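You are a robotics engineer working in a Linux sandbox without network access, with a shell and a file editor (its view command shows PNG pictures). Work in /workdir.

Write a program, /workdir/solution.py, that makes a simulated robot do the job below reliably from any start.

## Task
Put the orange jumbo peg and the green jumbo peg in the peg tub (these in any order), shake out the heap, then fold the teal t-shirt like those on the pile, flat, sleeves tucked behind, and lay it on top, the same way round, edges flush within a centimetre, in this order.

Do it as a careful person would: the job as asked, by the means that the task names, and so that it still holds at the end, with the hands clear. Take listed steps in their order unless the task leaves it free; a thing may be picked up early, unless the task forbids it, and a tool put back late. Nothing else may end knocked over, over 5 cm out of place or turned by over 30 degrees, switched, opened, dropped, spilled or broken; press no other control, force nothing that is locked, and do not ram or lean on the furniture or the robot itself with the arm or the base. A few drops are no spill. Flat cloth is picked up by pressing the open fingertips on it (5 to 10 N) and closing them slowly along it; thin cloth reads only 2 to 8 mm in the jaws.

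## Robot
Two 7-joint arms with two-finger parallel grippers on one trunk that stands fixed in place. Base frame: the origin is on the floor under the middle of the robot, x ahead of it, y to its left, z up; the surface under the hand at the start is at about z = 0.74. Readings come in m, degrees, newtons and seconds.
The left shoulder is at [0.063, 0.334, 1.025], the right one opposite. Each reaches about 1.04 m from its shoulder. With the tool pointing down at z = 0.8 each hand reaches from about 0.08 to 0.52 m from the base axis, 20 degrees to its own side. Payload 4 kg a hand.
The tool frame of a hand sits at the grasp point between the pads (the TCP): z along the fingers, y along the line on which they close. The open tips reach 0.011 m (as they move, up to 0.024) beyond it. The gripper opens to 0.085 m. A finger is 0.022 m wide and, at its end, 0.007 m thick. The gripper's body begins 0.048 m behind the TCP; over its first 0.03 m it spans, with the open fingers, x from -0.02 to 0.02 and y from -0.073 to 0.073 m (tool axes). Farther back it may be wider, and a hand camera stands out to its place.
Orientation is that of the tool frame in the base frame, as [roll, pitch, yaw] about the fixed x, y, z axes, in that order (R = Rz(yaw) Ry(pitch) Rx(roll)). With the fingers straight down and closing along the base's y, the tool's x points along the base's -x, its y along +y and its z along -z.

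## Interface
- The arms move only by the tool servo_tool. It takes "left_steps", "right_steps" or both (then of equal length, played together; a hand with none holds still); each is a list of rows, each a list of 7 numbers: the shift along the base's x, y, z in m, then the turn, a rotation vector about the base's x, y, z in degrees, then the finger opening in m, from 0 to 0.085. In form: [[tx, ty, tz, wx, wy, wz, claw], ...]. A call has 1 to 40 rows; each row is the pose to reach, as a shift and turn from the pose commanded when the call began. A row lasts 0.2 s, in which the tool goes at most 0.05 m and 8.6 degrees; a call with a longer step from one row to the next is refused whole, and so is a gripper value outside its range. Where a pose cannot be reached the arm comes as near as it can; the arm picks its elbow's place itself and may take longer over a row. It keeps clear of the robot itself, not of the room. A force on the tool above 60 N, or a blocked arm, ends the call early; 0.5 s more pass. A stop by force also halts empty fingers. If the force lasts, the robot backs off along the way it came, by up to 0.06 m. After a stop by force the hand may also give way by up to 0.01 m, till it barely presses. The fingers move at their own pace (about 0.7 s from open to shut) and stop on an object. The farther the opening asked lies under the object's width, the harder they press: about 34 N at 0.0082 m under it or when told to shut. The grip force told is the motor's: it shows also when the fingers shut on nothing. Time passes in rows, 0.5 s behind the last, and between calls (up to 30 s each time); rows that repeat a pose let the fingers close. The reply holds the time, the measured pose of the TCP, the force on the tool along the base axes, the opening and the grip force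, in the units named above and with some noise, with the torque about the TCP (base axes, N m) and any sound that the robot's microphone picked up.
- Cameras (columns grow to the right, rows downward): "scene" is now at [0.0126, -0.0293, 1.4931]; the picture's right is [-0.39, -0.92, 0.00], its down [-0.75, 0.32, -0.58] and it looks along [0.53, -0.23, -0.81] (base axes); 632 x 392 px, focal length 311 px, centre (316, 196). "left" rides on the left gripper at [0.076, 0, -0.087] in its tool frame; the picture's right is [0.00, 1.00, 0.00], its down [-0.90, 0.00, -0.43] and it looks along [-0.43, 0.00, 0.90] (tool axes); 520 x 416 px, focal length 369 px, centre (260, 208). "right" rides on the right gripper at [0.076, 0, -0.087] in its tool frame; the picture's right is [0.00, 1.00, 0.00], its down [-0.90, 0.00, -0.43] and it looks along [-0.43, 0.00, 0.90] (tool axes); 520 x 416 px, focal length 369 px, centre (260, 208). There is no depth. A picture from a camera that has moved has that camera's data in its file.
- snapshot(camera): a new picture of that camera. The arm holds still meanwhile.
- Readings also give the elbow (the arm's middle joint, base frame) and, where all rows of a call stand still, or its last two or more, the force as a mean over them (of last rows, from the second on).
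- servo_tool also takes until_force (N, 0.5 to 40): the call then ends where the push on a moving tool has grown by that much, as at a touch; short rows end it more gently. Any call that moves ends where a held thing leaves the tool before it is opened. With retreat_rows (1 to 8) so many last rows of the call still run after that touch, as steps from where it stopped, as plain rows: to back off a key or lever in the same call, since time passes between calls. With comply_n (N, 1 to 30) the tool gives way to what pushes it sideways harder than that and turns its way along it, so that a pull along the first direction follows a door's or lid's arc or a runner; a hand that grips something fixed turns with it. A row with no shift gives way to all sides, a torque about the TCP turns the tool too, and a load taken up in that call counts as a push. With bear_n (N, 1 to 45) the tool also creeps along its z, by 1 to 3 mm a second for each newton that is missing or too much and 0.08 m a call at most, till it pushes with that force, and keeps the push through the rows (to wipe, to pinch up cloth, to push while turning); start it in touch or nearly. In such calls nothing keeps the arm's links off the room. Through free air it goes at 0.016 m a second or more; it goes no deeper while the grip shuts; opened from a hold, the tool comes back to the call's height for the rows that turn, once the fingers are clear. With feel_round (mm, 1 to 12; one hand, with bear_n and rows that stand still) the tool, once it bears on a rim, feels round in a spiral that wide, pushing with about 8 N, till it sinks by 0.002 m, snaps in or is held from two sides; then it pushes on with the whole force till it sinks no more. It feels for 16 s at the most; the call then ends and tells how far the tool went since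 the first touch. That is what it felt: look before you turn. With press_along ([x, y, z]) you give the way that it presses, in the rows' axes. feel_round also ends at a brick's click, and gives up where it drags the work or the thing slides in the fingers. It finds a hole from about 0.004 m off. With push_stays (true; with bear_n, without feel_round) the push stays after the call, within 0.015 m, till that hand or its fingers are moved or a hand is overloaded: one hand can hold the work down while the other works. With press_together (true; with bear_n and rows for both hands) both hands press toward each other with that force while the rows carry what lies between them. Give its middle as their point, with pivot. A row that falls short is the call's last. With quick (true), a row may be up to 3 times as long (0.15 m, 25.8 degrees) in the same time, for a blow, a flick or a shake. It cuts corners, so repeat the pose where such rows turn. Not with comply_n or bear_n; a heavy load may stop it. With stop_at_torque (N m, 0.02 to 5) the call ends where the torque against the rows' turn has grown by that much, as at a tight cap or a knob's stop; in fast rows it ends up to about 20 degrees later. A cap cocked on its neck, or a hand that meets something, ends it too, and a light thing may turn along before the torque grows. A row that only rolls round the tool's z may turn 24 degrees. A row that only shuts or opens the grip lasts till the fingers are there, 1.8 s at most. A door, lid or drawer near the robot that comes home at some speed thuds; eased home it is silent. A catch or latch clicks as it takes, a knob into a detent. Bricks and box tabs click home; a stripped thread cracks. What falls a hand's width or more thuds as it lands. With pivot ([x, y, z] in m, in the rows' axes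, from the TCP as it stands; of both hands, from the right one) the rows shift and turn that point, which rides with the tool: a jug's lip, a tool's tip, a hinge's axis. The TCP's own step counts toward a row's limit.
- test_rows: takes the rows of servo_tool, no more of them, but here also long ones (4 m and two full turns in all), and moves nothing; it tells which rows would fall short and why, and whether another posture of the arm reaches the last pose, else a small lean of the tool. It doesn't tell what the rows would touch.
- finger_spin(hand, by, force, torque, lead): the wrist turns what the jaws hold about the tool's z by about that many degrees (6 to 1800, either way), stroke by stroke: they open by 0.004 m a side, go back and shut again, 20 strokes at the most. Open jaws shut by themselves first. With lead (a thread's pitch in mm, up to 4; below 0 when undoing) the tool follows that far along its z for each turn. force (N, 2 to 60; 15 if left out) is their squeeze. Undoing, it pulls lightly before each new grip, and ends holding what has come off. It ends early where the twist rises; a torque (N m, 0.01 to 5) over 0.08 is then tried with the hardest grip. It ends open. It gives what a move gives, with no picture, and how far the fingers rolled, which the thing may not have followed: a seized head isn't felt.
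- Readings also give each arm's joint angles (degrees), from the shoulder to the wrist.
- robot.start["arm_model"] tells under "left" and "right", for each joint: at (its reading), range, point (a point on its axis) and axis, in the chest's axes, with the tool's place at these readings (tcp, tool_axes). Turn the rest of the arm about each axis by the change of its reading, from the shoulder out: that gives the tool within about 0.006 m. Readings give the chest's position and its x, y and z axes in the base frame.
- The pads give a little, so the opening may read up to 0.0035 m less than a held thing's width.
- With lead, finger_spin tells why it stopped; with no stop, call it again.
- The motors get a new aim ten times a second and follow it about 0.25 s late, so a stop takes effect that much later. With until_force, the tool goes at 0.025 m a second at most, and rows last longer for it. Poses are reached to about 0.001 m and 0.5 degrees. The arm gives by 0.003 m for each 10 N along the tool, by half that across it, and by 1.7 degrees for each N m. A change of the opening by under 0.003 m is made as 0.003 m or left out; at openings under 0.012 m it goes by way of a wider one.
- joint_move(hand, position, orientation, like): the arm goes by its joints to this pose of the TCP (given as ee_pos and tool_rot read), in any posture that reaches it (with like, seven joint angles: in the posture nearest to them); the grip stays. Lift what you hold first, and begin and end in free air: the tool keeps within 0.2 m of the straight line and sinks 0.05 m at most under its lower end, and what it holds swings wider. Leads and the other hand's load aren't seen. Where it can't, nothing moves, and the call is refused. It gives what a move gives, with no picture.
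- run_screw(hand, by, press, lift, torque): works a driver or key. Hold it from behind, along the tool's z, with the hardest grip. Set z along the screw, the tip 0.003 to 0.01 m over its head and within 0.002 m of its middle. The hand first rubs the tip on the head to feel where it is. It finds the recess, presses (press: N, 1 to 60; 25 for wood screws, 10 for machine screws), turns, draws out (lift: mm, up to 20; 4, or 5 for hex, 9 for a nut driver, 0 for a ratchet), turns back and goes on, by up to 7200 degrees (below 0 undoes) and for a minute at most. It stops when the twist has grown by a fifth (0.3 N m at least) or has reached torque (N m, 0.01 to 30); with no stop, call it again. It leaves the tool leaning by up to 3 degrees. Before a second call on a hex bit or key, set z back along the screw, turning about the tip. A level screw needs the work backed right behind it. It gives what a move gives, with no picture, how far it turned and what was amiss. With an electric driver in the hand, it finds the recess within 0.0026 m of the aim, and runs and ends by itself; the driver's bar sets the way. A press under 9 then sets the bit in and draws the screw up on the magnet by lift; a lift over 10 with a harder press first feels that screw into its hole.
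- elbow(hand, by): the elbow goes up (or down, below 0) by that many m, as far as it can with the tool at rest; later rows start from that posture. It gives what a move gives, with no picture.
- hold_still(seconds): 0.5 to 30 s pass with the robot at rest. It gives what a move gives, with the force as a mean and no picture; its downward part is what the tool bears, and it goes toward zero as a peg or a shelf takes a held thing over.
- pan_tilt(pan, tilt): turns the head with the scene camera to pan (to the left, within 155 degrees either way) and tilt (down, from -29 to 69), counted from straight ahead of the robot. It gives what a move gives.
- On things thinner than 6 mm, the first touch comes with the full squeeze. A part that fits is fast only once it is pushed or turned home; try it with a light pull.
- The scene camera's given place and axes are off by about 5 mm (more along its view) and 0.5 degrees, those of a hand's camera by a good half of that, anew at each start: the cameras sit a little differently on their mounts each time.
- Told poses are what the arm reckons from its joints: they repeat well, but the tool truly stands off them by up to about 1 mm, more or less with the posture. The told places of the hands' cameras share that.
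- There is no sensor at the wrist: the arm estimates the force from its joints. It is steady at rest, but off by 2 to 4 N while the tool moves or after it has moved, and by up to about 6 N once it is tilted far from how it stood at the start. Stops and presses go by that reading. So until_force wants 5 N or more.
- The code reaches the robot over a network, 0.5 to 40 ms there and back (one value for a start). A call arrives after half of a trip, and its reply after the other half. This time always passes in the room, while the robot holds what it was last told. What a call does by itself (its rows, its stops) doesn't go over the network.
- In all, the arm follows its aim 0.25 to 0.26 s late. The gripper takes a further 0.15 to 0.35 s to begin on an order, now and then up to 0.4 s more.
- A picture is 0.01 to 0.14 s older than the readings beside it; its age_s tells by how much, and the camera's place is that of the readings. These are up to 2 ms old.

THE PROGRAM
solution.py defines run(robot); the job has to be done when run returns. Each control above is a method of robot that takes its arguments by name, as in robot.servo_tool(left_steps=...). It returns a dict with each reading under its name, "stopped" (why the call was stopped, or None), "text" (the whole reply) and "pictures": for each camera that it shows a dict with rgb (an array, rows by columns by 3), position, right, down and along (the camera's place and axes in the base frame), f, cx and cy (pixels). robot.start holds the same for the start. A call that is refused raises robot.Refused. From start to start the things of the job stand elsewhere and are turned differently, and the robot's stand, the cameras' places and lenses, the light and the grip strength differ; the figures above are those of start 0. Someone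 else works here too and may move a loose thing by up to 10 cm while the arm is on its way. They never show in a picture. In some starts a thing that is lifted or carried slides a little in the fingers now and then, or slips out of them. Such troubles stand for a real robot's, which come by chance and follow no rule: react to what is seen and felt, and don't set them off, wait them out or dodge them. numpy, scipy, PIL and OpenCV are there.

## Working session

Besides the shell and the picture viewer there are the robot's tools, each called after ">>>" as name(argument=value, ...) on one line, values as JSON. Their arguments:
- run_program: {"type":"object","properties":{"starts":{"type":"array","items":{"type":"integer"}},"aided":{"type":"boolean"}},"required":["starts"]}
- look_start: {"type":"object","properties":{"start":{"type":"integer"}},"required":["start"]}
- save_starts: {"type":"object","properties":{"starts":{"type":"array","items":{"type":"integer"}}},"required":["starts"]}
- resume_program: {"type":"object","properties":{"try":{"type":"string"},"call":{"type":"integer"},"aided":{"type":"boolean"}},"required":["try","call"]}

Start 0 reads:
time: 0.0
left_ee_pos: [0.5422, -0.0371, 1.0998]
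left_tool_rot: [180.0, 0.0, -179.9]
left_contact_force: [0.0, 0.0, 0.0]
left_wrist_torque: [0.0, 0.0, 0.0]
left_finger_gap: 0.0853
left_grasp_force: 0.1
left_joint angles: [34.3, 47.5, -13.7, 24.9, 10.6, 108.2, 139.7]
left_elbow: [0.3191, 0.1612, 1.3101]
right_ee_pos: [0.4339, -0.5304, 1.0771]
right_tool_rot: [179.9, 0.0, -180.0]
right_contact_force: [0.0, 0.0, 0.0]
right_wrist_torque: [0.0, 0.0, 0.0]
right_finger_gap: 0.0853
right_grasp_force: 0.1
right_joint angles: [-0.2, 17.4, 39.5, 83.4, -11.1, 83.2, -140.3]
right_elbow: [0.1891, -0.337, 1.4251]
chest position: [-0.0, 0.0, 1.0249]
chest axes: [[1.0, 0.0004, 0.0], [-0.0004, 1.0, 0.0], [0.0, 0.0, 1.0]]
head pan, tilt: [-23.2, 54.6]
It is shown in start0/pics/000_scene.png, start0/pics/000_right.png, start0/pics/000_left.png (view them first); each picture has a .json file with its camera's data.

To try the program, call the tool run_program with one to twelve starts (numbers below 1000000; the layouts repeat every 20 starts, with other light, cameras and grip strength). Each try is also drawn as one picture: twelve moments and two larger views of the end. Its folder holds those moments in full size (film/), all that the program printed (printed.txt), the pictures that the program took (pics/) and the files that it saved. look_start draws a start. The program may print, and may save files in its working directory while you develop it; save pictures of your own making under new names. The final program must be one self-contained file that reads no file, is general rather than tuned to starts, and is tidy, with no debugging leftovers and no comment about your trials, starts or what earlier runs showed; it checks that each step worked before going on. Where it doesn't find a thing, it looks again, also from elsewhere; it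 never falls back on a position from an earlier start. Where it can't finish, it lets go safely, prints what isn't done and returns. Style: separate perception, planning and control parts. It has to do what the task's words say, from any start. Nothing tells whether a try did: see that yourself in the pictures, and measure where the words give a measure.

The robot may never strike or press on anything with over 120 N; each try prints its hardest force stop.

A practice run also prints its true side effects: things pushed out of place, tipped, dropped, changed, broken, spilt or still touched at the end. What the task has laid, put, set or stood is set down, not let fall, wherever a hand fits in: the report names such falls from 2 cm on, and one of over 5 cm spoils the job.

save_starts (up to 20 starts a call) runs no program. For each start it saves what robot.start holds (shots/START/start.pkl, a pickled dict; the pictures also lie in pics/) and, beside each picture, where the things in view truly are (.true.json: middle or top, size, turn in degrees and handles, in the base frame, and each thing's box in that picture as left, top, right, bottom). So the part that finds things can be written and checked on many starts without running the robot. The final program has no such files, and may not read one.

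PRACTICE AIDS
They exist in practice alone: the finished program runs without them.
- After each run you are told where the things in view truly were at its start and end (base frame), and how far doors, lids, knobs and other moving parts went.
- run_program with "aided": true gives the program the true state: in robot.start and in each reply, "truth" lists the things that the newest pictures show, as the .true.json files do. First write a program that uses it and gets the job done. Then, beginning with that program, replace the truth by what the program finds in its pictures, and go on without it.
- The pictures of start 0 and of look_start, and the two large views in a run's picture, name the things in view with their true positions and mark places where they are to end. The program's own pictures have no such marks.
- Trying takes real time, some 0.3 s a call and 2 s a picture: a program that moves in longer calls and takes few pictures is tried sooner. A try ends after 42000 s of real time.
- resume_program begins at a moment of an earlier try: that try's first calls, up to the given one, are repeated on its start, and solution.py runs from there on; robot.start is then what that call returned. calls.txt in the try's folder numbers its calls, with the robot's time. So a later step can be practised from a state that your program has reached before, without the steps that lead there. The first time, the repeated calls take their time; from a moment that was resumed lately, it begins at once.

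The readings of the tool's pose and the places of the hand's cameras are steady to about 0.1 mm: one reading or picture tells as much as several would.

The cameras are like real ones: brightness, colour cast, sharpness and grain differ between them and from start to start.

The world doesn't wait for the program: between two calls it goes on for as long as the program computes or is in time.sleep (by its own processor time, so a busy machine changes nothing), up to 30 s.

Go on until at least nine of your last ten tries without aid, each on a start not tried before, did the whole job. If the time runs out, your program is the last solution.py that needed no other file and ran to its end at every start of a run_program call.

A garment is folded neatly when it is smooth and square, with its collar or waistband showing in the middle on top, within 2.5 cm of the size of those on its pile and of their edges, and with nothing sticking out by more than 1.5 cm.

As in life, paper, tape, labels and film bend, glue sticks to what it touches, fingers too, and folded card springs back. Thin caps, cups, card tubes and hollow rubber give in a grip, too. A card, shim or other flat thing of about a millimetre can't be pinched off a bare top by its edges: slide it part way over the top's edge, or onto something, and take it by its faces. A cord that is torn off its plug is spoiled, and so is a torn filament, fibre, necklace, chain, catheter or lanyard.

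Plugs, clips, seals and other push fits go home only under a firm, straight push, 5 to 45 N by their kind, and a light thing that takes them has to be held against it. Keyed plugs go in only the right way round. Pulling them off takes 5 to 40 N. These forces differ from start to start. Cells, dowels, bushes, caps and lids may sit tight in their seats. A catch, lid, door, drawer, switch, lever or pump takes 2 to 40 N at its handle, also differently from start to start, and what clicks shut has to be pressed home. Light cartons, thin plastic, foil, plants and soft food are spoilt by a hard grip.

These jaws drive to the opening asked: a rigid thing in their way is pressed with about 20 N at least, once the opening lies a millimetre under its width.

```bash
cd /workdir; ls -laR . | head -50; cat start0/pics/*.json; nproc; free -g; python3 -V
```

```text
.:
total 16
drwxr-xr-x  4 agent agent 4096 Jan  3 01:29 .
drwxr-xr-x 22 root  root  4096 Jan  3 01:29 ..
drwxr-xr-x  2 agent agent 4096 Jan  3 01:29 pics
drwxr-xr-x  3 agent agent 4096 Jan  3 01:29 start0

./pics:
total 8
drwxr-xr-x 2 agent agent 4096 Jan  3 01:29 .
drwxr-xr-x 4 agent agent 4096 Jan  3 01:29 ..

./start0:
total 12
drwxr-xr-x 3 agent agent 4096 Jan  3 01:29 .
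drwxr-xr-x 4 agent agent 4096 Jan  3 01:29 ..
drwxr-xr-x 2 agent agent 4096 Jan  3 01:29 pics

./start0/pics:
total 872
drwxr-xr-x 2 agent agent   4096 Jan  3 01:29 .
drwxr-xr-x 3 agent agent   4096 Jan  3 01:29 ..
-rw-r--r-- 1 agent agent    196 Jan  1  1970 000_left.json
-rw-r--r-- 1 agent agent 234152 Jan  1  1970 000_left.png
-rw-r--r-- 1 agent agent    195 Jan  1  1970 000_right.json
-rw-r--r-- 1 agent agent 237889 Jan  1  1970 000_right.png
-rw-r--r-- 1 agent agent    199 Jan  1  1970 000_scene.json
-rw-r--r-- 1 agent agent 392705 Jan  1  1970 000_scene.png
{"position": [0.4669, -0.0364, 1.1864], "right": [-0.0017, 1.0, -0.0011], "down": [0.9024, 0.0021, 0.431], "along": [0.431, -0.0001, -0.9024], "f": 369.1, "cx": 260.0, "cy": 208.0, "age_s": 0.041}{"position": [0.3571, -0.5291, 1.1658], "right": [-0.0003, 1.0, 0.0015], "down": [0.902, -0.0004, 0.4319], "along": [0.4318, 0.0015, -0.902], "f": 369.1, "cx": 260.0, "cy": 208.0, "age_s": 0.028}{"position": [0.0126, -0.0293, 1.4931], "right": [-0.3934, -0.9194, 0.0], "down": [-0.7491, 0.3205, -0.5798], "along": [0.533, -0.2281, -0.8148], "f": 311.3, "cx": 316.0, "cy": 196.0, "age_s": 0.022}2
               total        used        free      shared  buff/cache   available
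Mem:               3           0           3           0           0           3
Swap:              0           0           0
Python 3.13.15
```

View /workdir/start0/pics/000_scene.png

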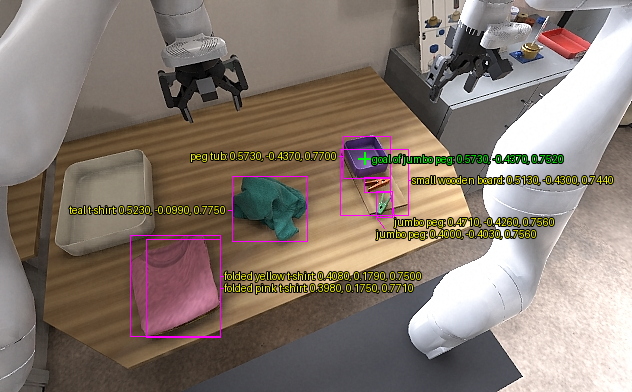

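View /workdir/start0/pics/000_right.png

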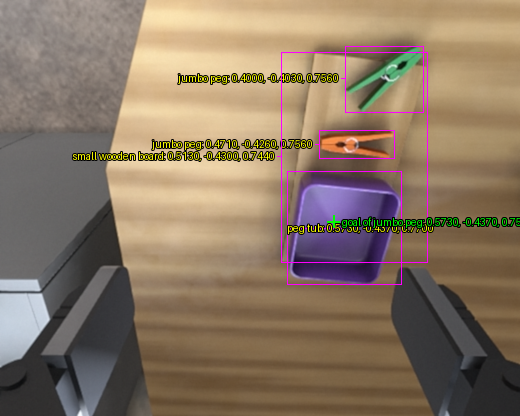

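View /workdir/start0/pics/000_left.png

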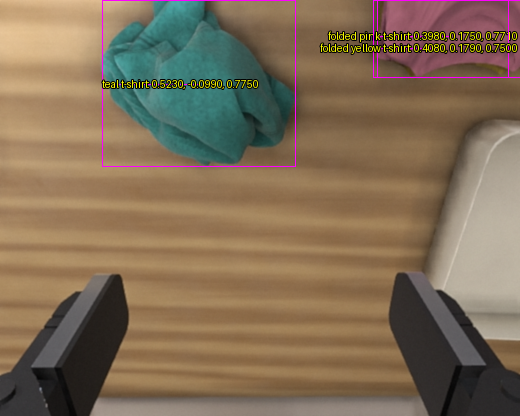

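>>> save_starts(starts=[0,1,2,3,4,5,6,7,8,9,10,11,12,13,14,15,16,17,18,19])

```text
shots/0: start.pkl, pics/000_scene.true.json, pics/000_right.true.json, pics/000_left.true.json
shots/1: start.pkl, pics/000_scene.true.json, pics/000_right.true.json, pics/000_left.true.json
shots/2: start.pkl, pics/000_scene.true.json, pics/000_right.true.json, pics/000_left.true.json
shots/3: start.pkl, pics/000_scene.true.json, pics/000_right.true.json, pics/000_left.true.json
shots/4: start.pkl, pics/000_scene.true.json, pics/000_right.true.json, pics/000_left.true.json
shots/5: start.pkl, pics/000_scene.true.json, pics/000_right.true.json, pics/000_left.true.json
shots/6: start.pkl, pics/000_scene.true.json, pics/000_right.true.json, pics/000_left.true.json
shots/7: start.pkl, pics/000_scene.true.json, pics/000_right.true.json, pics/000_left.true.json
shots/8: start.pkl, pics/000_scene.true.json, pics/000_right.true.json, pics/000_left.true.json
shots/9: start.pkl, pics/000_scene.true.json, pics/000_right.true.json, pics/000_left.true.json
shots/10: start.pkl, pics/000_scene.true.json, pics/000_right.true.json, pics/000_left.true.json
shots/11: start.pkl, pics/000_scene.true.json, pics/000_right.true.json, pics/000_left.true.json
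shots/12: start.pkl, pics/000_scene.true.json, pics/000_right.true.json, pics/000_left.true.json
shots/13: start.pkl, pics/000_scene.true.json, pics/000_right.true.json, pics/000_left.true.json
shots/14: start.pkl, pics/000_scene.true.json, pics/000_right.true.json, pics/000_left.true.json
shots/15: start.pkl, pics/000_scene.true.json, pics/000_right.true.json, pics/000_left.true.json
shots/16: start.pkl, pics/000_scene.true.json, pics/000_right.true.json, pics/000_left.true.json
shots/17: start.pkl, pics/000_scene.true.json, pics/000_right.true.json, pics/000_left.true.json
shots/18: start.pkl, pics/000_scene.true.json, pics/000_right.true.json, pics/000_left.true.json
shots/19: start.pkl, pics/000_scene.true.json, pics/000_right.true.json, pics/000_left.true.json
```

```bash
cd /workdir; ls -R shots/0; cat shots/0/pics/000_scene.true.json; python3 -c "
import pickle
d=pickle.load(open('shots/0/start.pkl','rb'))
for k,v in d.items():
    if k=='pictures':
        for c,p in v.items(): print(c,{a:(b if a!='rgb' else b.shape) for a,b in p.items()})
    else: print(k,':',v)
"; pip list 2>/dev/null; which gcc g++ cc clang
```

```text
shots/0:
pics
start.pkl

shots/0/pics:
000_left.json
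000_left.png
000_left.true.json
000_right.json
000_right.png
000_right.true.json
000_scene.json
000_scene.png
000_scene.true.json
{"time_s": 0.0, "things": [{"name": "jumbo peg", "centre": [0.471, -0.426, 0.756], "size": [0.077, 0.028, 0.017], "yaw": -91.0, "tilt": 0, "foot_top_z": [0.748, 0.765], "box": [364, 177, 390, 192]}, {"name": "peg tub", "top": [0.573, -0.437, 0.752], "size": [0.104, 0.119], "yaw": -96.0}, {"name": "jumbo peg", "centre": [0.4, -0.403, 0.756], "size": [0.077, 0.028, 0.017], "yaw": 130.0, "tilt": 0, "foot_top_z": [0.748, 0.765], "box": [376, 191, 392, 217]}, {"name": "teal t-shirt", "centre": [0.523, -0.099, 0.775], "corners": [[0.404, -0.106, 0.751], [0.495, -0.205, 0.742], [0.616, -0.101, 0.747], [0.532, 0.004, 0.747]], "top_z": 0.857, "own_corners": [[0.567, -0.107, 0.741], [0.517, -0.126, 0.742], [0.408, -0.109, 0.741], [0.563, -0.042, 0.741]], "lies_open": 0.18, "neck": [0.494, -0.099, 0.796], "box": [232, 176, 307, 241]}, {"name": "small wooden board", "centre": [0.513, -0.43, 0.744], "size": [0.12, 0.26, 0.008], "yaw": -96.0, "tilt": 0, "foot_top_z": [0.74, 0.748], "box": [340, 149, 408, 215]}, {"name": "peg tub", "centre": [0.573, -0.437, 0.77], "size": [0.11, 0.125, 0.045], "yaw": -96.0, "tilt": 0, "foot_top_z": [0.748, 0.793], "box": [343, 136, 390, 178]}, {"name": "folded pink t-shirt", "centre": [0.398, 0.175, 0.771], "size": [0.189, 0.229, 0.021], "yaw": -88.0, "tilt": 0, "foot_top_z": [0.761, 0.782], "box": [130, 235, 220, 336]}, {"name": "folded yellow t-shirt", "centre": [0.408, 0.179, 0.75], "size": [0.189, 0.229, 0.021], "yaw": -89.0, "tilt": 0, "foot_top_z": [0.738, 0.762], "box": [146, 239, 220, 337]}]}stopped : None
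text : time: 0.0
left_ee_pos: [0.5422, -0.0371, 1.0998]
left_tool_rot: [180.0, 0.0, -179.9]
left_contact_force: [0.0, 0.0, 0.0]
left_wrist_torque: [0.0, 0.0, 0.0]
left_finger_gap: 0.0853
left_grasp_force: 0.1
left_joint angles: [34.3, 47.5, -13.7, 24.9, 10.6, 108.2, 139.7]
left_elbow: [0.3191, 0.1612, 1.3101]
right_ee_pos: [0.4339, -0.5304, 1.0771]
right_tool_rot: [179.9, 0.0, -180.0]
right_contact_force: [0.0, 0.0, 0.0]
right_wrist_torque: [0.0, 0.0, 0.0]
right_finger_gap: 0.0853
right_grasp_force: 0.1
right_joint angles: [-0.2, 17.4, 39.5, 83.4, -11.1, 83.2, -140.3]
right_elbow: [0.1891, -0.337, 1.4251]
chest position: [-0.0, 0.0, 1.0249]
chest axes: [[1.0, 0.0004, 0.0], [-0.0004, 1.0, 0.0], [0.0, 0.0, 1.0]]
head pan, tilt: [-23.2, 54.6]
time : 0.0
left_ee_pos : [0.5422, -0.0371, 1.0998]
left_tool_rot : [180.0, 0.0, -179.9]
left_contact_force : [0.0, 0.0, 0.0]
left_wrist_torque : [0.0, 0.0, 0.0]
left_finger_gap : 0.0853
left_grasp_force : 0.1
left_joint angles : [34.3, 47.5, -13.7, 24.9, 10.6, 108.2, 139.7]
left_elbow : [0.3191, 0.1612, 1.3101]
right_ee_pos : [0.4339, -0.5304, 1.0771]
right_tool_rot : [179.9, 0.0, -180.0]
right_contact_force : [0.0, 0.0, 0.0]
right_wrist_torque : [0.0, 0.0, 0.0]
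right_finger_gap : 0.0853
right_grasp_force : 0.1
right_joint angles : [-0.2, 17.4, 39.5, 83.4, -11.1, 83.2, -140.3]
right_elbow : [0.1891, -0.337, 1.4251]
chest position : [-0.0, 0.0, 1.0249]
chest axes : [[1.0, 0.0004, 0.0], [-0.0004, 1.0, 0.0], [0.0, 0.0, 1.0]]
head pan, tilt : [-23.2, 54.6]
scene {'position': array([ 0.0126, -0.0293,  1.4931]), 'right': array([-0.3934, -0.9194,  0.    ]), 'down': array([-0.7491,  0.3205, -0.5798]), 'along': array([ 0.533 , -0.2281, -0.8148]), 'f': 311.3, 'cx': 316.0, 'cy': 196.0, 'age_s': 0.022, 'rgb': (392, 632, 3)}
right {'position': array([ 0.3571, -0.5291,  1.1658]), 'right': array([-3.0e-04,  1.0e+00,  1.5e-03]), 'down': array([ 9.020e-01, -4.000e-04,  4.319e-01]), 'along': array([ 0.4318,  0.0015, -0.902 ]), 'f': 369.1, 'cx': 260.0, 'cy': 208.0, 'age_s': 0.028, 'rgb': (416, 520, 3)}
left {'position': array([ 0.4669, -0.0364,  1.1864]), 'right': array([-0.0017,  1.    , -0.0011]), 'down': array([0.9024, 0.0021, 0.431 ]), 'along': array([ 4.310e-01, -1.000e-04, -9.024e-01]), 'f': 369.1, 'cx': 260.0, 'cy': 208.0, 'age_s': 0.041, 'rgb': (416, 520, 3)}
arm_model : {'left': {'at': [34.26, 47.51, -13.66, 24.86, 10.56, 108.18, 139.71], 'range': [[-175.0, 175.0], [-126.0, 126.0], [-175.0, 175.0], [2.0, 145.0], [-175.0, 175.0], [-117.0, 117.0], [-175.0, 175.0]], 'point': [[0.06, 0.33, -0.1284], [0.063, 0.3344, 0.0], [0.1948, 0.2524, 0.1421], [0.3187, 0.1605, 0.2853], [0.4655, 0.028, 0.3514], [0.5422, -0.0372, 0.3844], [0.5421, -0.0373, 0.217]], 'axis': [[0.0, 0.0, -1.0], [0.5629, 0.8265, 0.0], [0.6095, -0.4151, 0.6755], [0.6788, 0.7133, -0.1742], [0.7252, -0.614, 0.3118], [0.6462, 0.7632, 0.0], [-0.0002, 0.0001, -1.0]], 'slides': [False, False, False, False, False, False, False], 'tcp': [0.5421, -0.0372, 0.0749], 'tool_axes': [[-1.0, -0.0006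, 0.0002], [-0.0006, 1.0, 0.0001], [-0.0002, 0.0001, -1.0]]}, 'right': {'at': [-0.17, 17.35, 39.49, 83.42, -11.15, 83.23, -140.34], 'range': [[-175.0, 175.0], [-126.0, 126.0], [-175.0, 175.0], [2.0, 145.0], [-175.0, 175.0], [-117.0, 117.0], [-175.0, 175.0]], 'point': [[0.06, -0.33, -0.1284], [0.06, -0.3354, 0.0], [0.1227, -0.3419, 0.2008], [0.1893, -0.3372, 0.4004], [0.3525, -0.4645, 0.3743], [0.4335, -0.5315, 0.3617], [0.4337, -0.5309, 0.1943]], 'axis': [[0.0, 0.0, 1.0], [0.003, 1.0, 0.0], [-0.2982, 0.0009, -0.9545], [0.6093, 0.7699, -0.1897], [-0.7641, 0.634, 0.1192], [0.6388, 0.7694, 0.0023], [-0.0005, -0.0026, 1.0]], 'slides': [False, False, False, False, False, False, False], 'tcp': [0.4338, -0.5305, 0.0522], 'tool_axes': [[-1.0, 0.0006, -0.0005], [0.0006, 1.0, 0.0026], [0.0005, 0.0026, -1.0]]}}which: no gcc in (/usr/local/sbin:/usr/local/bin:/usr/sbin:/usr/bin:/sbin:/bin)
which: no g++ in (/usr/local/sbin:/usr/local/bin:/usr/sbin:/usr/bin:/sbin:/bin)
which: no cc in (/usr/local/sbin:/usr/local/bin:/usr/sbin:/usr/bin:/sbin:/bin)
which: no clang in (/usr/local/sbin:/usr/local/bin:/usr/sbin:/usr/bin:/sbin:/bin)
```

```bash
cd /workdir; mkdir -p view; python3 -c "
import pickle,numpy as np
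from PIL import Image
for g in range(4):
    ims=[pickle.load(open(f'shots/{i}/start.pkl','rb'))['pictures']['scene']['rgb'] for i in range(g*6,min(20,g*6+6))]
    print([i.shape for i in ims])
    W=Image.new('RGB',(632*2,392*3))
    for k,i in enumerate(ims): W.paste(Image.fromarray(i),((k%2)*632,(k//2)*392))
    W.save(f'view/sc{g}.png')
"
```

```text
[(392, 632, 3), (392, 632, 3), (392, 632, 3), (392, 632, 3), (392, 632, 3), (392, 632, 3)]
[(392, 632, 3), (392, 632, 3), (392, 632, 3), (392, 632, 3), (392, 632, 3), (392, 632, 3)]
[(392, 632, 3), (392, 632, 3), (392, 632, 3), (392, 632, 3), (392, 632, 3), (392, 632, 3)]
[(392, 632, 3), (392, 632, 3)]
```

View /workdir/view/sc0.png

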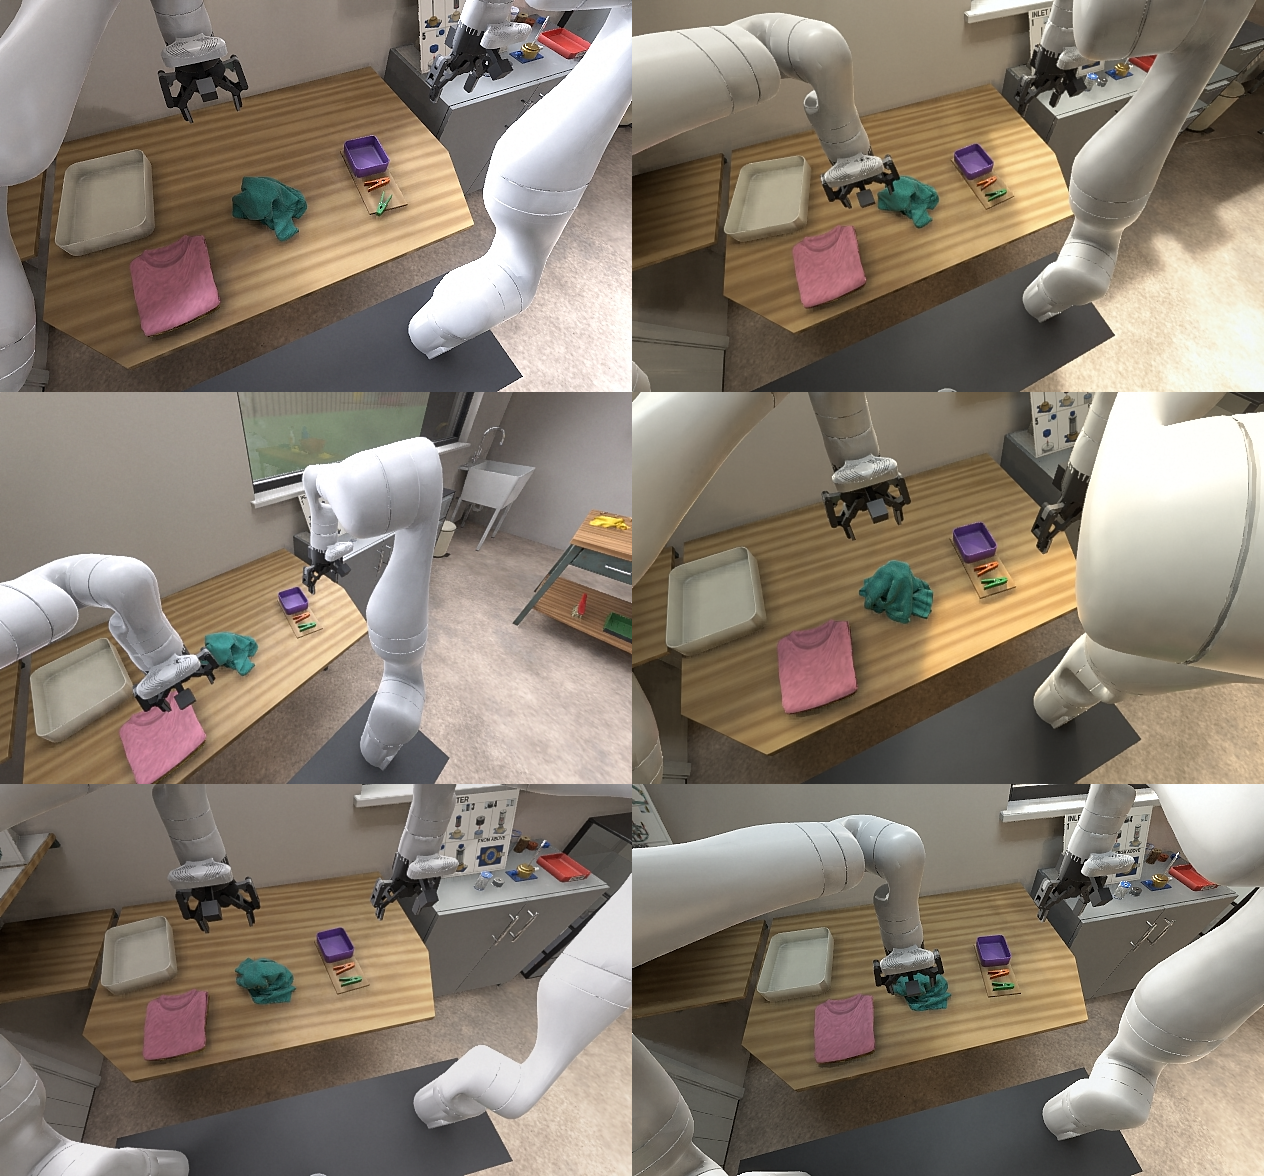

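View /workdir/view/sc1.png

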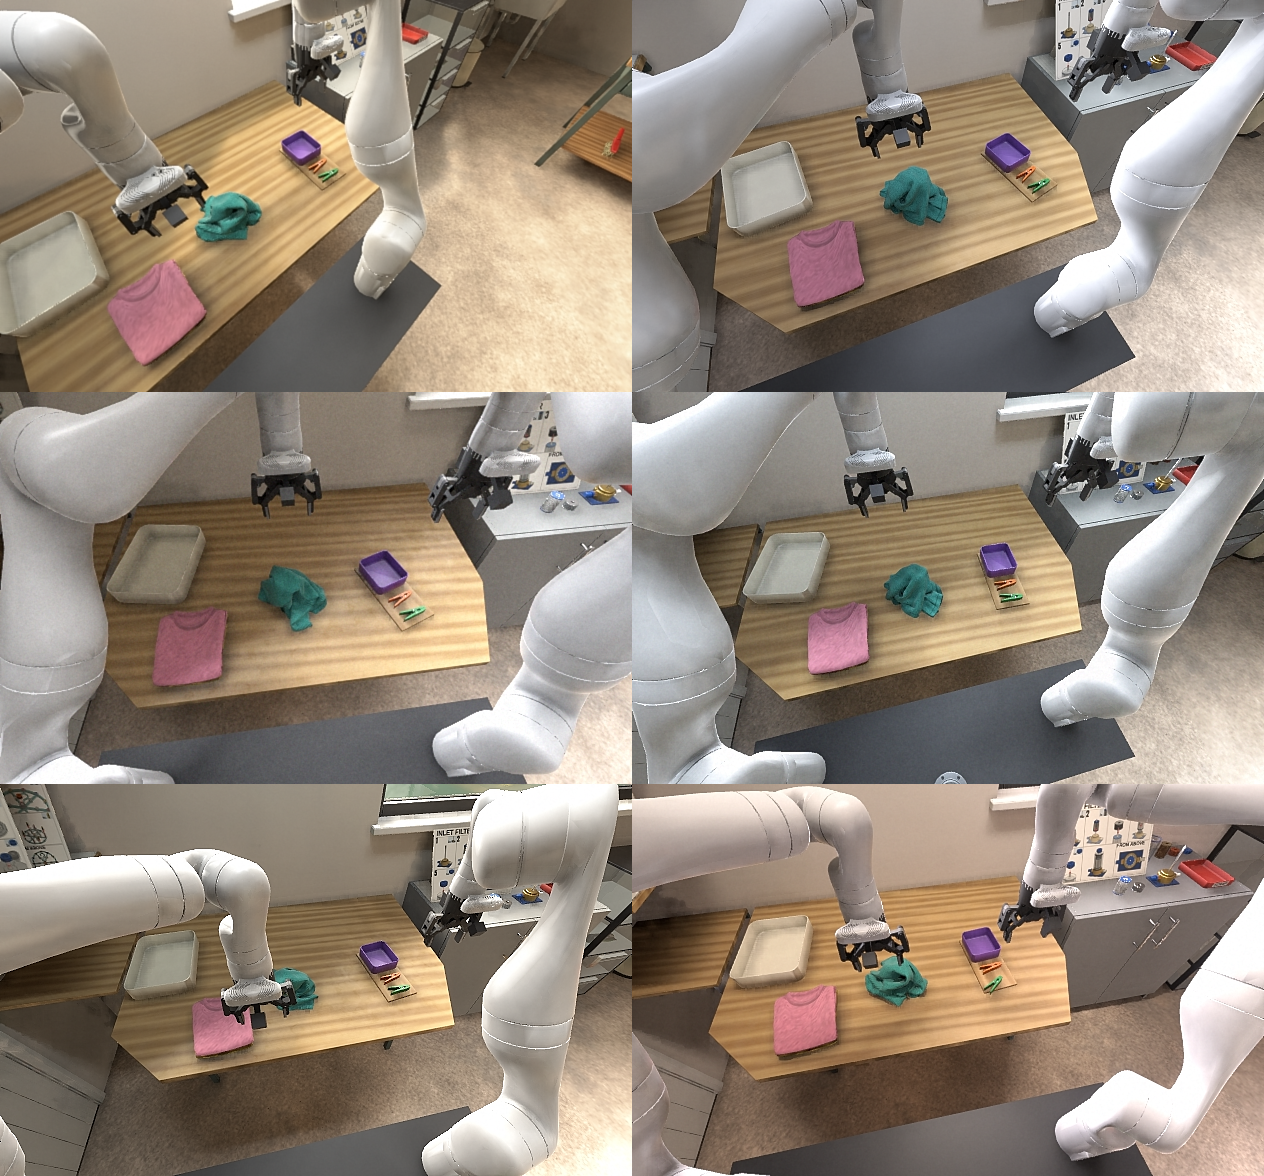

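View /workdir/view/sc2.png

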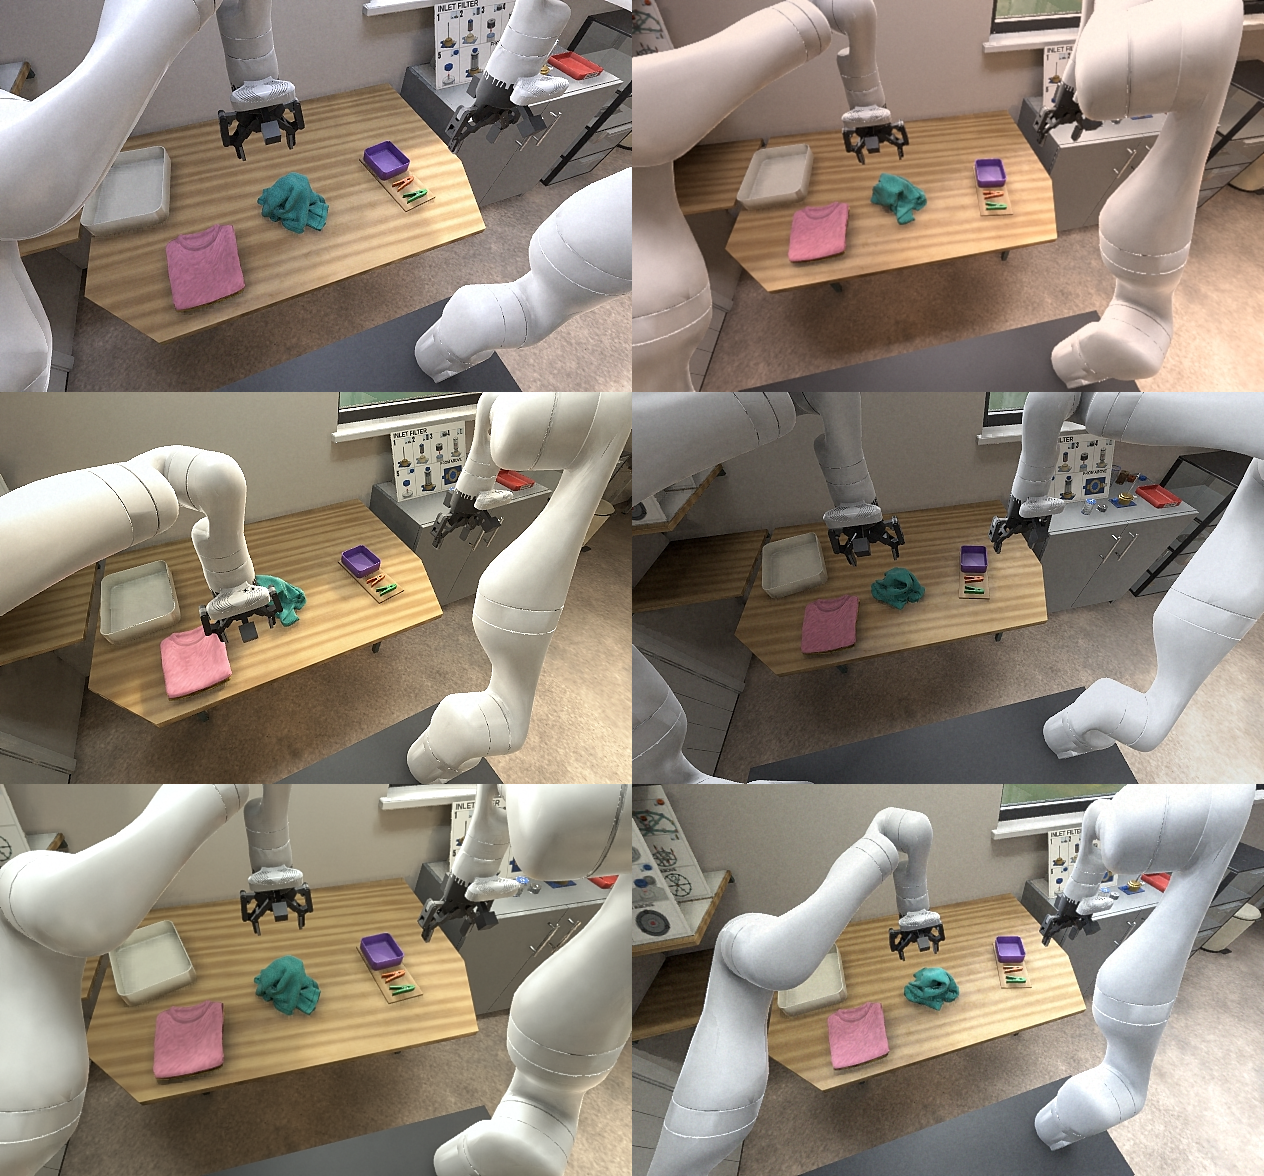

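```bash
cd /workdir; python3 -c "
import json,pickle
for i in range(20):
    d=json.load(open(f'shots/{i}/pics/000_scene.true.json'))
    s=pickle.load(open(f'shots/{i}/start.pkl','rb'))
    print('==',i,s['left_ee_pos'],s['right_ee_pos'],s['head pan, tilt'],s['chest position'])
    for t in d['things']:
        if 'top' in t: continue
        print('  ',t['name'],t.get('centre'),t.get('size'),t.get('yaw'),t.get('foot_top_z'), t.get('lies_open',''),t.get('top_z',''))
"; python3 -c "
import pkgutil
print([m.name for m in pkgutil.iter_modules() if 'site-packages' in str(m.module_finder)])
import cv2,numpy,scipy;print(cv2.__version__,numpy.__version__,scipy.__version__)"
```

```text
== 0 [0.5422, -0.0371, 1.0998] [0.4339, -0.5304, 1.0771] [-23.2, 54.6] [-0.0, 0.0, 1.0249]
   jumbo peg [0.471, -0.426, 0.756] [0.077, 0.028, 0.017] -91.0 [0.748, 0.765]  
   jumbo peg [0.4, -0.403, 0.756] [0.077, 0.028, 0.017] 130.0 [0.748, 0.765]  
   teal t-shirt [0.523, -0.099, 0.775] None None None 0.18 0.857
   small wooden board [0.513, -0.43, 0.744] [0.12, 0.26, 0.008] -96.0 [0.74, 0.748]  
   peg tub [0.573, -0.437, 0.77] [0.11, 0.125, 0.045] -96.0 [0.748, 0.793]  
   folded pink t-shirt [0.398, 0.175, 0.771] [0.189, 0.229, 0.021] -88.0 [0.761, 0.782]  
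   folded yellow t-shirt [0.408, 0.179, 0.75] [0.189, 0.229, 0.021] -89.0 [0.738, 0.762]  
== 1 [0.3761, 0.0005, 1.0302] [0.4238, -0.4557, 1.0966] [-23.6, 55.8] [0.0001, -0.0001, 1.0248]
   jumbo peg [0.475, -0.389, 0.756] [0.077, 0.028, 0.017] -81.0 [0.748, 0.765]  
   jumbo peg [0.418, -0.393, 0.756] [0.077, 0.028, 0.017] -92.0 [0.748, 0.765]  
   teal t-shirt [0.523, -0.099, 0.775] None None None 0.18 0.857
   folded pink t-shirt [0.397, 0.182, 0.771] [0.189, 0.229, 0.021] -89.0 [0.761, 0.782]  
   folded yellow t-shirt [0.405, 0.184, 0.75] [0.189, 0.229, 0.021] -91.0 [0.738, 0.762]  
   small wooden board [0.517, -0.386, 0.744] [0.12, 0.26, 0.008] -86.0 [0.74, 0.748]  
   peg tub [0.577, -0.381, 0.77] [0.11, 0.125, 0.045] -86.0 [0.748, 0.793]  
== 2 [0.3762, -0.0101, 1.0162] [0.4285, -0.4537, 1.0489] [-41.4, 39.8] [-0.0001, 0.0001, 1.0248]
   jumbo peg [0.582, -0.473, 0.756] [0.077, 0.028, 0.017] -100.0 [0.748, 0.765]  
   jumbo peg [0.526, -0.458, 0.756] [0.077, 0.028, 0.017] -111.0 [0.748, 0.765]  
   teal t-shirt [0.623, -0.149, 0.775] None None None 0.18 0.857
   folded pink t-shirt [0.491, 0.112, 0.771] [0.189, 0.229, 0.021] -88.0 [0.761, 0.782]  
   folded yellow t-shirt [0.5, 0.115, 0.75] [0.189, 0.229, 0.021] -89.0 [0.738, 0.762]  
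   small wooden board [0.622, -0.484, 0.744] [0.12, 0.26, 0.008] -105.0 [0.74, 0.748]  
   peg tub [0.68, -0.5, 0.77] [0.11, 0.125, 0.045] -105.0 [0.748, 0.793]  
== 3 [0.4518, -0.0884, 1.091] [0.2577, -0.3812, 1.1031] [-25.8, 55.6] [-0.0001, -0.0, 1.0248]
   jumbo peg [0.479, -0.388, 0.756] [0.077, 0.028, 0.017] -91.0 [0.748, 0.765]  
   jumbo peg [0.421, -0.382, 0.756] [0.077, 0.028, 0.017] -102.0 [0.748, 0.765]  
   teal t-shirt [0.519, -0.103, 0.772] None None None 0.21 0.851
   folded pink t-shirt [0.403, 0.15, 0.771] [0.189, 0.229, 0.021] -96.0 [0.761, 0.782]  
   folded yellow t-shirt [0.41, 0.146, 0.75] [0.189, 0.229, 0.021] -98.0 [0.738, 0.762]  
   small wooden board [0.521, -0.392, 0.744] [0.12, 0.26, 0.008] -96.0 [0.74, 0.748]  
== 4 [0.453, 0.0802, 1.1106] [0.4466, -0.3095, 1.0729] [-12.6, 55.3] [-0.0001, -0.0, 1.0246]
   jumbo peg [0.54, -0.23, 0.756] [0.077, 0.028, 0.017] -79.0 [0.748, 0.765]  
   jumbo peg [0.482, -0.236, 0.756] [0.077, 0.028, 0.017] -90.0 [0.748, 0.765]  
   teal t-shirt [0.551, 0.053, 0.772] None None None 0.2 0.851
   small wooden board [0.581, -0.226, 0.744] [0.12, 0.26, 0.008] -84.0 [0.74, 0.748]  
   peg tub [0.641, -0.22, 0.77] [0.11, 0.125, 0.045] -84.0 [0.748, 0.793]  
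   folded pink t-shirt [0.447, 0.332, 0.771] [0.189, 0.229, 0.021] -89.0 [0.761, 0.782]  
   folded yellow t-shirt [0.455, 0.334, 0.75] [0.189, 0.229, 0.021] -91.0 [0.738, 0.762]  
== 5 [0.3762, -0.0179, 1.0137] [0.4306, -0.3901, 1.1063] [-14.2, 52.5] [-0.0, 0.0, 1.0247]
   jumbo peg [0.541, -0.339, 0.756] [0.077, 0.028, 0.017] -91.0 [0.748, 0.765]  
   jumbo peg [0.484, -0.333, 0.756] [0.077, 0.028, 0.017] -102.0 [0.748, 0.765]  
   teal t-shirt [0.551, -0.047, 0.772] None None None 0.2 0.851
   folded pink t-shirt [0.456, 0.208, 0.771] [0.189, 0.229, 0.021] -90.0 [0.761, 0.782]  
   folded yellow t-shirt [0.464, 0.209, 0.75] [0.189, 0.229, 0.021] -91.0 [0.738, 0.762]  
   small wooden board [0.583, -0.343, 0.744] [0.12, 0.26, 0.008] -96.0 [0.74, 0.748]  
   peg tub [0.643, -0.35, 0.77] [0.11, 0.125, 0.045] -96.0 [0.748, 0.793]  
== 6 [0.3737, -0.0455, 1.0446] [0.4828, -0.4984, 1.0483] [-44.1, 54.9] [-0.0001, -0.0001, 1.0249]
   jumbo peg [0.463, -0.515, 0.756] [0.077, 0.028, 0.017] -88.0 [0.748, 0.765]  
   jumbo peg [0.405, -0.512, 0.756] [0.077, 0.028, 0.017] -99.0 [0.748, 0.765]  
   teal t-shirt [0.497, -0.15, 0.775] None None None 0.18 0.857
   peg tub [0.565, -0.521, 0.77] [0.11, 0.125, 0.045] -93.0 [0.748, 0.793]  
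   small wooden board [0.505, -0.518, 0.744] [0.12, 0.26, 0.008] -93.0 [0.74, 0.748]  
   folded pink t-shirt [0.397, 0.131, 0.771] [0.189, 0.229, 0.021] -89.0 [0.761, 0.782]  
   folded yellow t-shirt [0.405, 0.133, 0.75] [0.189, 0.229, 0.021] -91.0 [0.738, 0.762]  
== 7 [0.4533, -0.0774, 1.0499] [0.433, -0.5466, 1.088] [-21.0, 55.1] [0.0001, 0.0, 1.0248]
   jumbo peg [0.475, -0.486, 0.756] [0.077, 0.028, 0.017] -70.0 [0.748, 0.765]  
   jumbo peg [0.419, -0.502, 0.756] [0.077, 0.028, 0.017] -81.0 [0.748, 0.765]  
   teal t-shirt [0.519, -0.103, 0.772] None None None 0.21 0.851
   small wooden board [0.515, -0.475, 0.744] [0.12, 0.26, 0.008] -75.0 [0.74, 0.748]  
   peg tub [0.573, -0.459, 0.77] [0.11, 0.125, 0.045] -75.0 [0.748, 0.793]  
   folded pink t-shirt [0.397, 0.181, 0.771] [0.189, 0.229, 0.021] -89.0 [0.761, 0.782]  
   folded yellow t-shirt [0.405, 0.183, 0.75] [0.189, 0.229, 0.021] -91.0 [0.738, 0.762]  
== 8 [0.5431, -0.0174, 1.0625] [0.4632, -0.3722, 1.0804] [-7.9, 54.9] [0.0001, 0.0001, 1.0248]
   jumbo peg [0.47, -0.33, 0.756] [0.077, 0.028, 0.017] -65.0 [0.748, 0.765]  
   jumbo peg [0.415, -0.35, 0.756] [0.077, 0.028, 0.017] -76.0 [0.748, 0.765]  
   teal t-shirt [0.523, 0.0, 0.775] None None None 0.18 0.857
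   peg tub [0.565, -0.295, 0.77] [0.11, 0.125, 0.045] -70.0 [0.748, 0.793]  
   small wooden board [0.509, -0.315, 0.744] [0.12, 0.26, 0.008] -70.0 [0.74, 0.748]  
   folded pink t-shirt [0.397, 0.281, 0.771] [0.189, 0.229, 0.021] -89.0 [0.761, 0.782]  
== 9 [0.5428, 0.0224, 1.0919] [0.4645, -0.4211, 1.1025] [-13.3, 55.5] [-0.0, -0.0002, 1.0248]
   jumbo peg [0.469, -0.33, 0.756] [0.077, 0.028, 0.017] -87.0 [0.748, 0.765]  
   jumbo peg [0.411, -0.328, 0.756] [0.077, 0.028, 0.017] -98.0 [0.748, 0.765]  
   teal t-shirt [0.519, -0.003, 0.772] None None None 0.21 0.851
   peg tub [0.571, -0.334, 0.77] [0.11, 0.125, 0.045] -92.0 [0.748, 0.793]  
   small wooden board [0.511, -0.332, 0.744] [0.12, 0.26, 0.008] -92.0 [0.74, 0.748]  
   folded pink t-shirt [0.402, 0.247, 0.771] [0.189, 0.229, 0.021] -89.0 [0.761, 0.782]  
   folded yellow t-shirt [0.41, 0.249, 0.75] [0.189, 0.229, 0.021] -90.0 [0.738, 0.762]  
== 10 [0.375, 0.0256, 1.0064] [0.5166, -0.4791, 1.0176] [-11.6, 48.5] [0.0002, 0.0, 1.0246]
   jumbo peg [0.624, -0.428, 0.756] [0.077, 0.028, 0.017] -76.0 [0.748, 0.765]  
   jumbo peg [0.567, -0.437, 0.756] [0.077, 0.028, 0.017] -87.0 [0.748, 0.765]  
   teal t-shirt [0.651, -0.047, 0.772] None None None 0.2 0.851
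   small wooden board [0.666, -0.422, 0.744] [0.12, 0.26, 0.008] -81.0 [0.74, 0.748]  
   folded pink t-shirt [0.549, 0.176, 0.771] [0.189, 0.229, 0.021] -85.0 [0.761, 0.782]  
   peg tub [0.725, -0.413, 0.77] [0.11, 0.125, 0.045] -81.0 [0.748, 0.793]  
   folded yellow t-shirt [0.559, 0.181, 0.75] [0.189, 0.229, 0.021] -87.0 [0.738, 0.762]  
== 11 [0.4556, 0.0616, 1.0132] [0.4583, -0.2923, 1.0341] [-11.6, 52.6] [-0.0001, -0.0, 1.0249]
   jumbo peg [0.596, -0.279, 0.756] [0.077, 0.028, 0.017] -78.0 [0.748, 0.765]  
   jumbo peg [0.523, -0.269, 0.756] [0.077, 0.028, 0.017] -54.0 [0.748, 0.765]  
   teal t-shirt [0.597, 0.05, 0.775] None None None 0.18 0.857
   small wooden board [0.637, -0.274, 0.744] [0.12, 0.26, 0.008] -83.0 [0.74, 0.748]  
   peg tub [0.697, -0.267, 0.77] [0.11, 0.125, 0.045] -83.0 [0.748, 0.793]  
   folded pink t-shirt [0.512, 0.329, 0.771] [0.189, 0.229, 0.021] -84.0 [0.761, 0.782]  
   folded yellow t-shirt [0.521, 0.336, 0.75] [0.189, 0.229, 0.021] -85.0 [0.738, 0.762]  
== 12 [0.4514, -0.0861, 1.1059] [0.3424, -0.4822, 1.0932] [-20.1, 51.5] [-0.0001, -0.0001, 1.0248]
   jumbo peg [0.526, -0.516, 0.756] [0.077, 0.028, 0.017] -76.0 [0.748, 0.765]  
   jumbo peg [0.469, -0.525, 0.756] [0.077, 0.028, 0.017] -87.0 [0.748, 0.765]  
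   teal t-shirt [0.569, -0.153, 0.772] None None None 0.21 0.851
   folded pink t-shirt [0.455, 0.124, 0.771] [0.189, 0.229, 0.021] -89.0 [0.761, 0.782]  
   folded yellow t-shirt [0.463, 0.126, 0.75] [0.189, 0.229, 0.021] -91.0 [0.738, 0.762]  
   small wooden board [0.568, -0.51, 0.744] [0.12, 0.26, 0.008] -81.0 [0.74, 0.748]  
   peg tub [0.627, -0.501, 0.77] [0.11, 0.125, 0.045] -81.0 [0.748, 0.793]  
== 13 [0.541, 0.0547, 1.0705] [0.4916, -0.3924, 1.096] [-11.5, 49.6] [-0.0001, -0.0, 1.0249]
   jumbo peg [0.617, -0.307, 0.756] [0.077, 0.028, 0.017] -93.0 [0.748, 0.765]  
   jumbo peg [0.56, -0.298, 0.756] [0.077, 0.028, 0.017] -104.0 [0.748, 0.765]  
   teal t-shirt [0.673, 0.051, 0.775] None None None 0.18 0.857
   small wooden board [0.658, -0.313, 0.744] [0.12, 0.26, 0.008] -98.0 [0.74, 0.748]  
   folded pink t-shirt [0.578, 0.317, 0.771] [0.189, 0.229, 0.021] -88.0 [0.761, 0.782]  
   peg tub [0.718, -0.321, 0.77] [0.11, 0.125, 0.045] -98.0 [0.748, 0.793]  
   folded yellow t-shirt [0.587, 0.32, 0.75] [0.189, 0.229, 0.021] -90.0 [0.738, 0.762]  
== 14 [0.3748, -0.034, 1.0364] [0.445, -0.607, 1.0374] [-23.0, 47.2] [-0.0, -0.0001, 1.0248]
   jumbo peg [0.618, -0.53, 0.756] [0.077, 0.028, 0.017] -77.0 [0.748, 0.765]  
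   jumbo peg [0.56, -0.539, 0.756] [0.077, 0.028, 0.017] -88.0 [0.748, 0.765]  
   teal t-shirt [0.673, -0.15, 0.775] None None None 0.18 0.857
   folded pink t-shirt [0.547, 0.131, 0.771] [0.189, 0.229, 0.021] -89.0 [0.761, 0.782]  
   small wooden board [0.659, -0.524, 0.744] [0.12, 0.26, 0.008] -82.0 [0.74, 0.748]  
   folded yellow t-shirt [0.555, 0.133, 0.75] [0.189, 0.229, 0.021] -91.0 [0.738, 0.762]  
   peg tub [0.718, -0.515, 0.77] [0.11, 0.125, 0.045] -82.0 [0.748, 0.793]  
== 15 [0.4551, 0.0635, 1.1091] [0.461, -0.2877, 1.0718] [-12.3, 51.2] [0.0, 0.0001, 1.0249]
   jumbo peg [0.633, -0.253, 0.756] [0.077, 0.028, 0.017] -100.0 [0.748, 0.765]  
   jumbo peg [0.577, -0.238, 0.756] [0.077, 0.028, 0.017] -111.0 [0.748, 0.765]  
   teal t-shirt [0.647, 0.05, 0.775] None None None 0.18 0.857
   small wooden board [0.674, -0.264, 0.744] [0.12, 0.26, 0.008] -105.0 [0.74, 0.748]  
   peg tub [0.732, -0.279, 0.77] [0.11, 0.125, 0.045] -105.0 [0.748, 0.793]  
   folded pink t-shirt [0.545, 0.291, 0.771] [0.189, 0.229, 0.021] -90.0 [0.761, 0.782]  
   folded yellow t-shirt [0.553, 0.292, 0.75] [0.189, 0.229, 0.021] -92.0 [0.738, 0.762]  
== 16 [0.5412, -0.0477, 1.062] [0.4573, -0.4062, 1.046] [-12.7, 50.5] [0.0, -0.0, 1.0249]
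   jumbo peg [0.585, -0.397, 0.756] [0.077, 0.028, 0.017] -80.0 [0.748, 0.765]  
   jumbo peg [0.527, -0.402, 0.756] [0.077, 0.028, 0.017] -91.0 [0.748, 0.765]  
   teal t-shirt [0.619, -0.053, 0.772] None None None 0.21 0.851
   small wooden board [0.627, -0.394, 0.744] [0.12, 0.26, 0.008] -85.0 [0.74, 0.748]  
   peg tub [0.687, -0.389, 0.77] [0.11, 0.125, 0.045] -85.0 [0.748, 0.793]  
   folded pink t-shirt [0.497, 0.232, 0.771] [0.189, 0.229, 0.021] -89.0 [0.761, 0.782]  
   folded yellow t-shirt [0.505, 0.234, 0.75] [0.189, 0.229, 0.021] -91.0 [0.738, 0.762]  
== 17 [0.5329, -0.1066, 1.0195] [0.4651, -0.5181, 1.0166] [-17.7, 49.6] [0.0002, -0.0001, 1.0249]
   jumbo peg [0.598, -0.492, 0.756] [0.077, 0.028, 0.017] -102.0 [0.748, 0.765]  
   jumbo peg [0.543, -0.475, 0.756] [0.077, 0.028, 0.017] -113.0 [0.748, 0.765]  
   teal t-shirt [0.597, -0.15, 0.775] None None None 0.18 0.857
   small wooden board [0.638, -0.505, 0.744] [0.12, 0.26, 0.008] -107.0 [0.74, 0.748]  
   peg tub [0.695, -0.522, 0.77] [0.11, 0.125, 0.045] -107.0 [0.748, 0.793]  
   folded pink t-shirt [0.497, 0.131, 0.771] [0.189, 0.229, 0.021] -89.0 [0.761, 0.782]  
   folded yellow t-shirt [0.505, 0.133, 0.75] [0.189, 0.229, 0.021] -91.0 [0.738, 0.762]  
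== 18 [0.3752, -0.0276, 1.0464] [0.4623, -0.4237, 1.0331] [-9.7, 52.8] [-0.0001, 0.0001, 1.0248]
   jumbo peg [0.53, -0.357, 0.756] [0.077, 0.028, 0.017] -87.0 [0.748, 0.765]  
   jumbo peg [0.472, -0.354, 0.756] [0.077, 0.028, 0.017] -98.0 [0.748, 0.765]  
   teal t-shirt [0.547, -0.05, 0.775] None None None 0.18 0.857
   small wooden board [0.572, -0.359, 0.744] [0.12, 0.26, 0.008] -92.0 [0.74, 0.748]  
   peg tub [0.632, -0.361, 0.77] [0.11, 0.125, 0.045] -92.0 [0.748, 0.793]  
   folded pink t-shirt [0.447, 0.232, 0.771] [0.189, 0.229, 0.021] -89.0 [0.761, 0.782]  
   folded yellow t-shirt [0.455, 0.234, 0.75] [0.189, 0.229, 0.021] -91.0 [0.738, 0.762]  
== 19 [0.3765, -0.0011, 1.0341] [0.4843, -0.5054, 1.088] [-43.0, 58.3] [0.0, -0.0, 1.0248]
   jumbo peg [0.431, -0.474, 0.756] [0.077, 0.028, 0.017] -95.0 [0.748, 0.765]  
   jumbo peg [0.373, -0.464, 0.756] [0.077, 0.028, 0.017] -106.0 [0.748, 0.765]  
   teal t-shirt [0.451, -0.097, 0.772] None None None 0.2 0.851
   folded pink t-shirt [0.357, 0.179, 0.771] [0.189, 0.229, 0.021] -88.0 [0.761, 0.782]  
   peg tub [0.531, -0.491, 0.77] [0.11, 0.125, 0.045] -100.0 [0.748, 0.793]  
   folded yellow t-shirt [0.367, 0.182, 0.75] [0.189, 0.229, 0.021] -89.0 [0.738, 0.762]  
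   small wooden board [0.472, -0.481, 0.744] [0.12, 0.26, 0.008] -100.0 [0.74, 0.748]  
['OpenGL', 'PIL', 'absl', 'etils', 'fsspec', 'glfw', 'importlib_resources', 'mujoco', 'numpy', 'scipy', 'typing_extensions', 'zipp']
4.12.0 2.3.5 1.16.1
```

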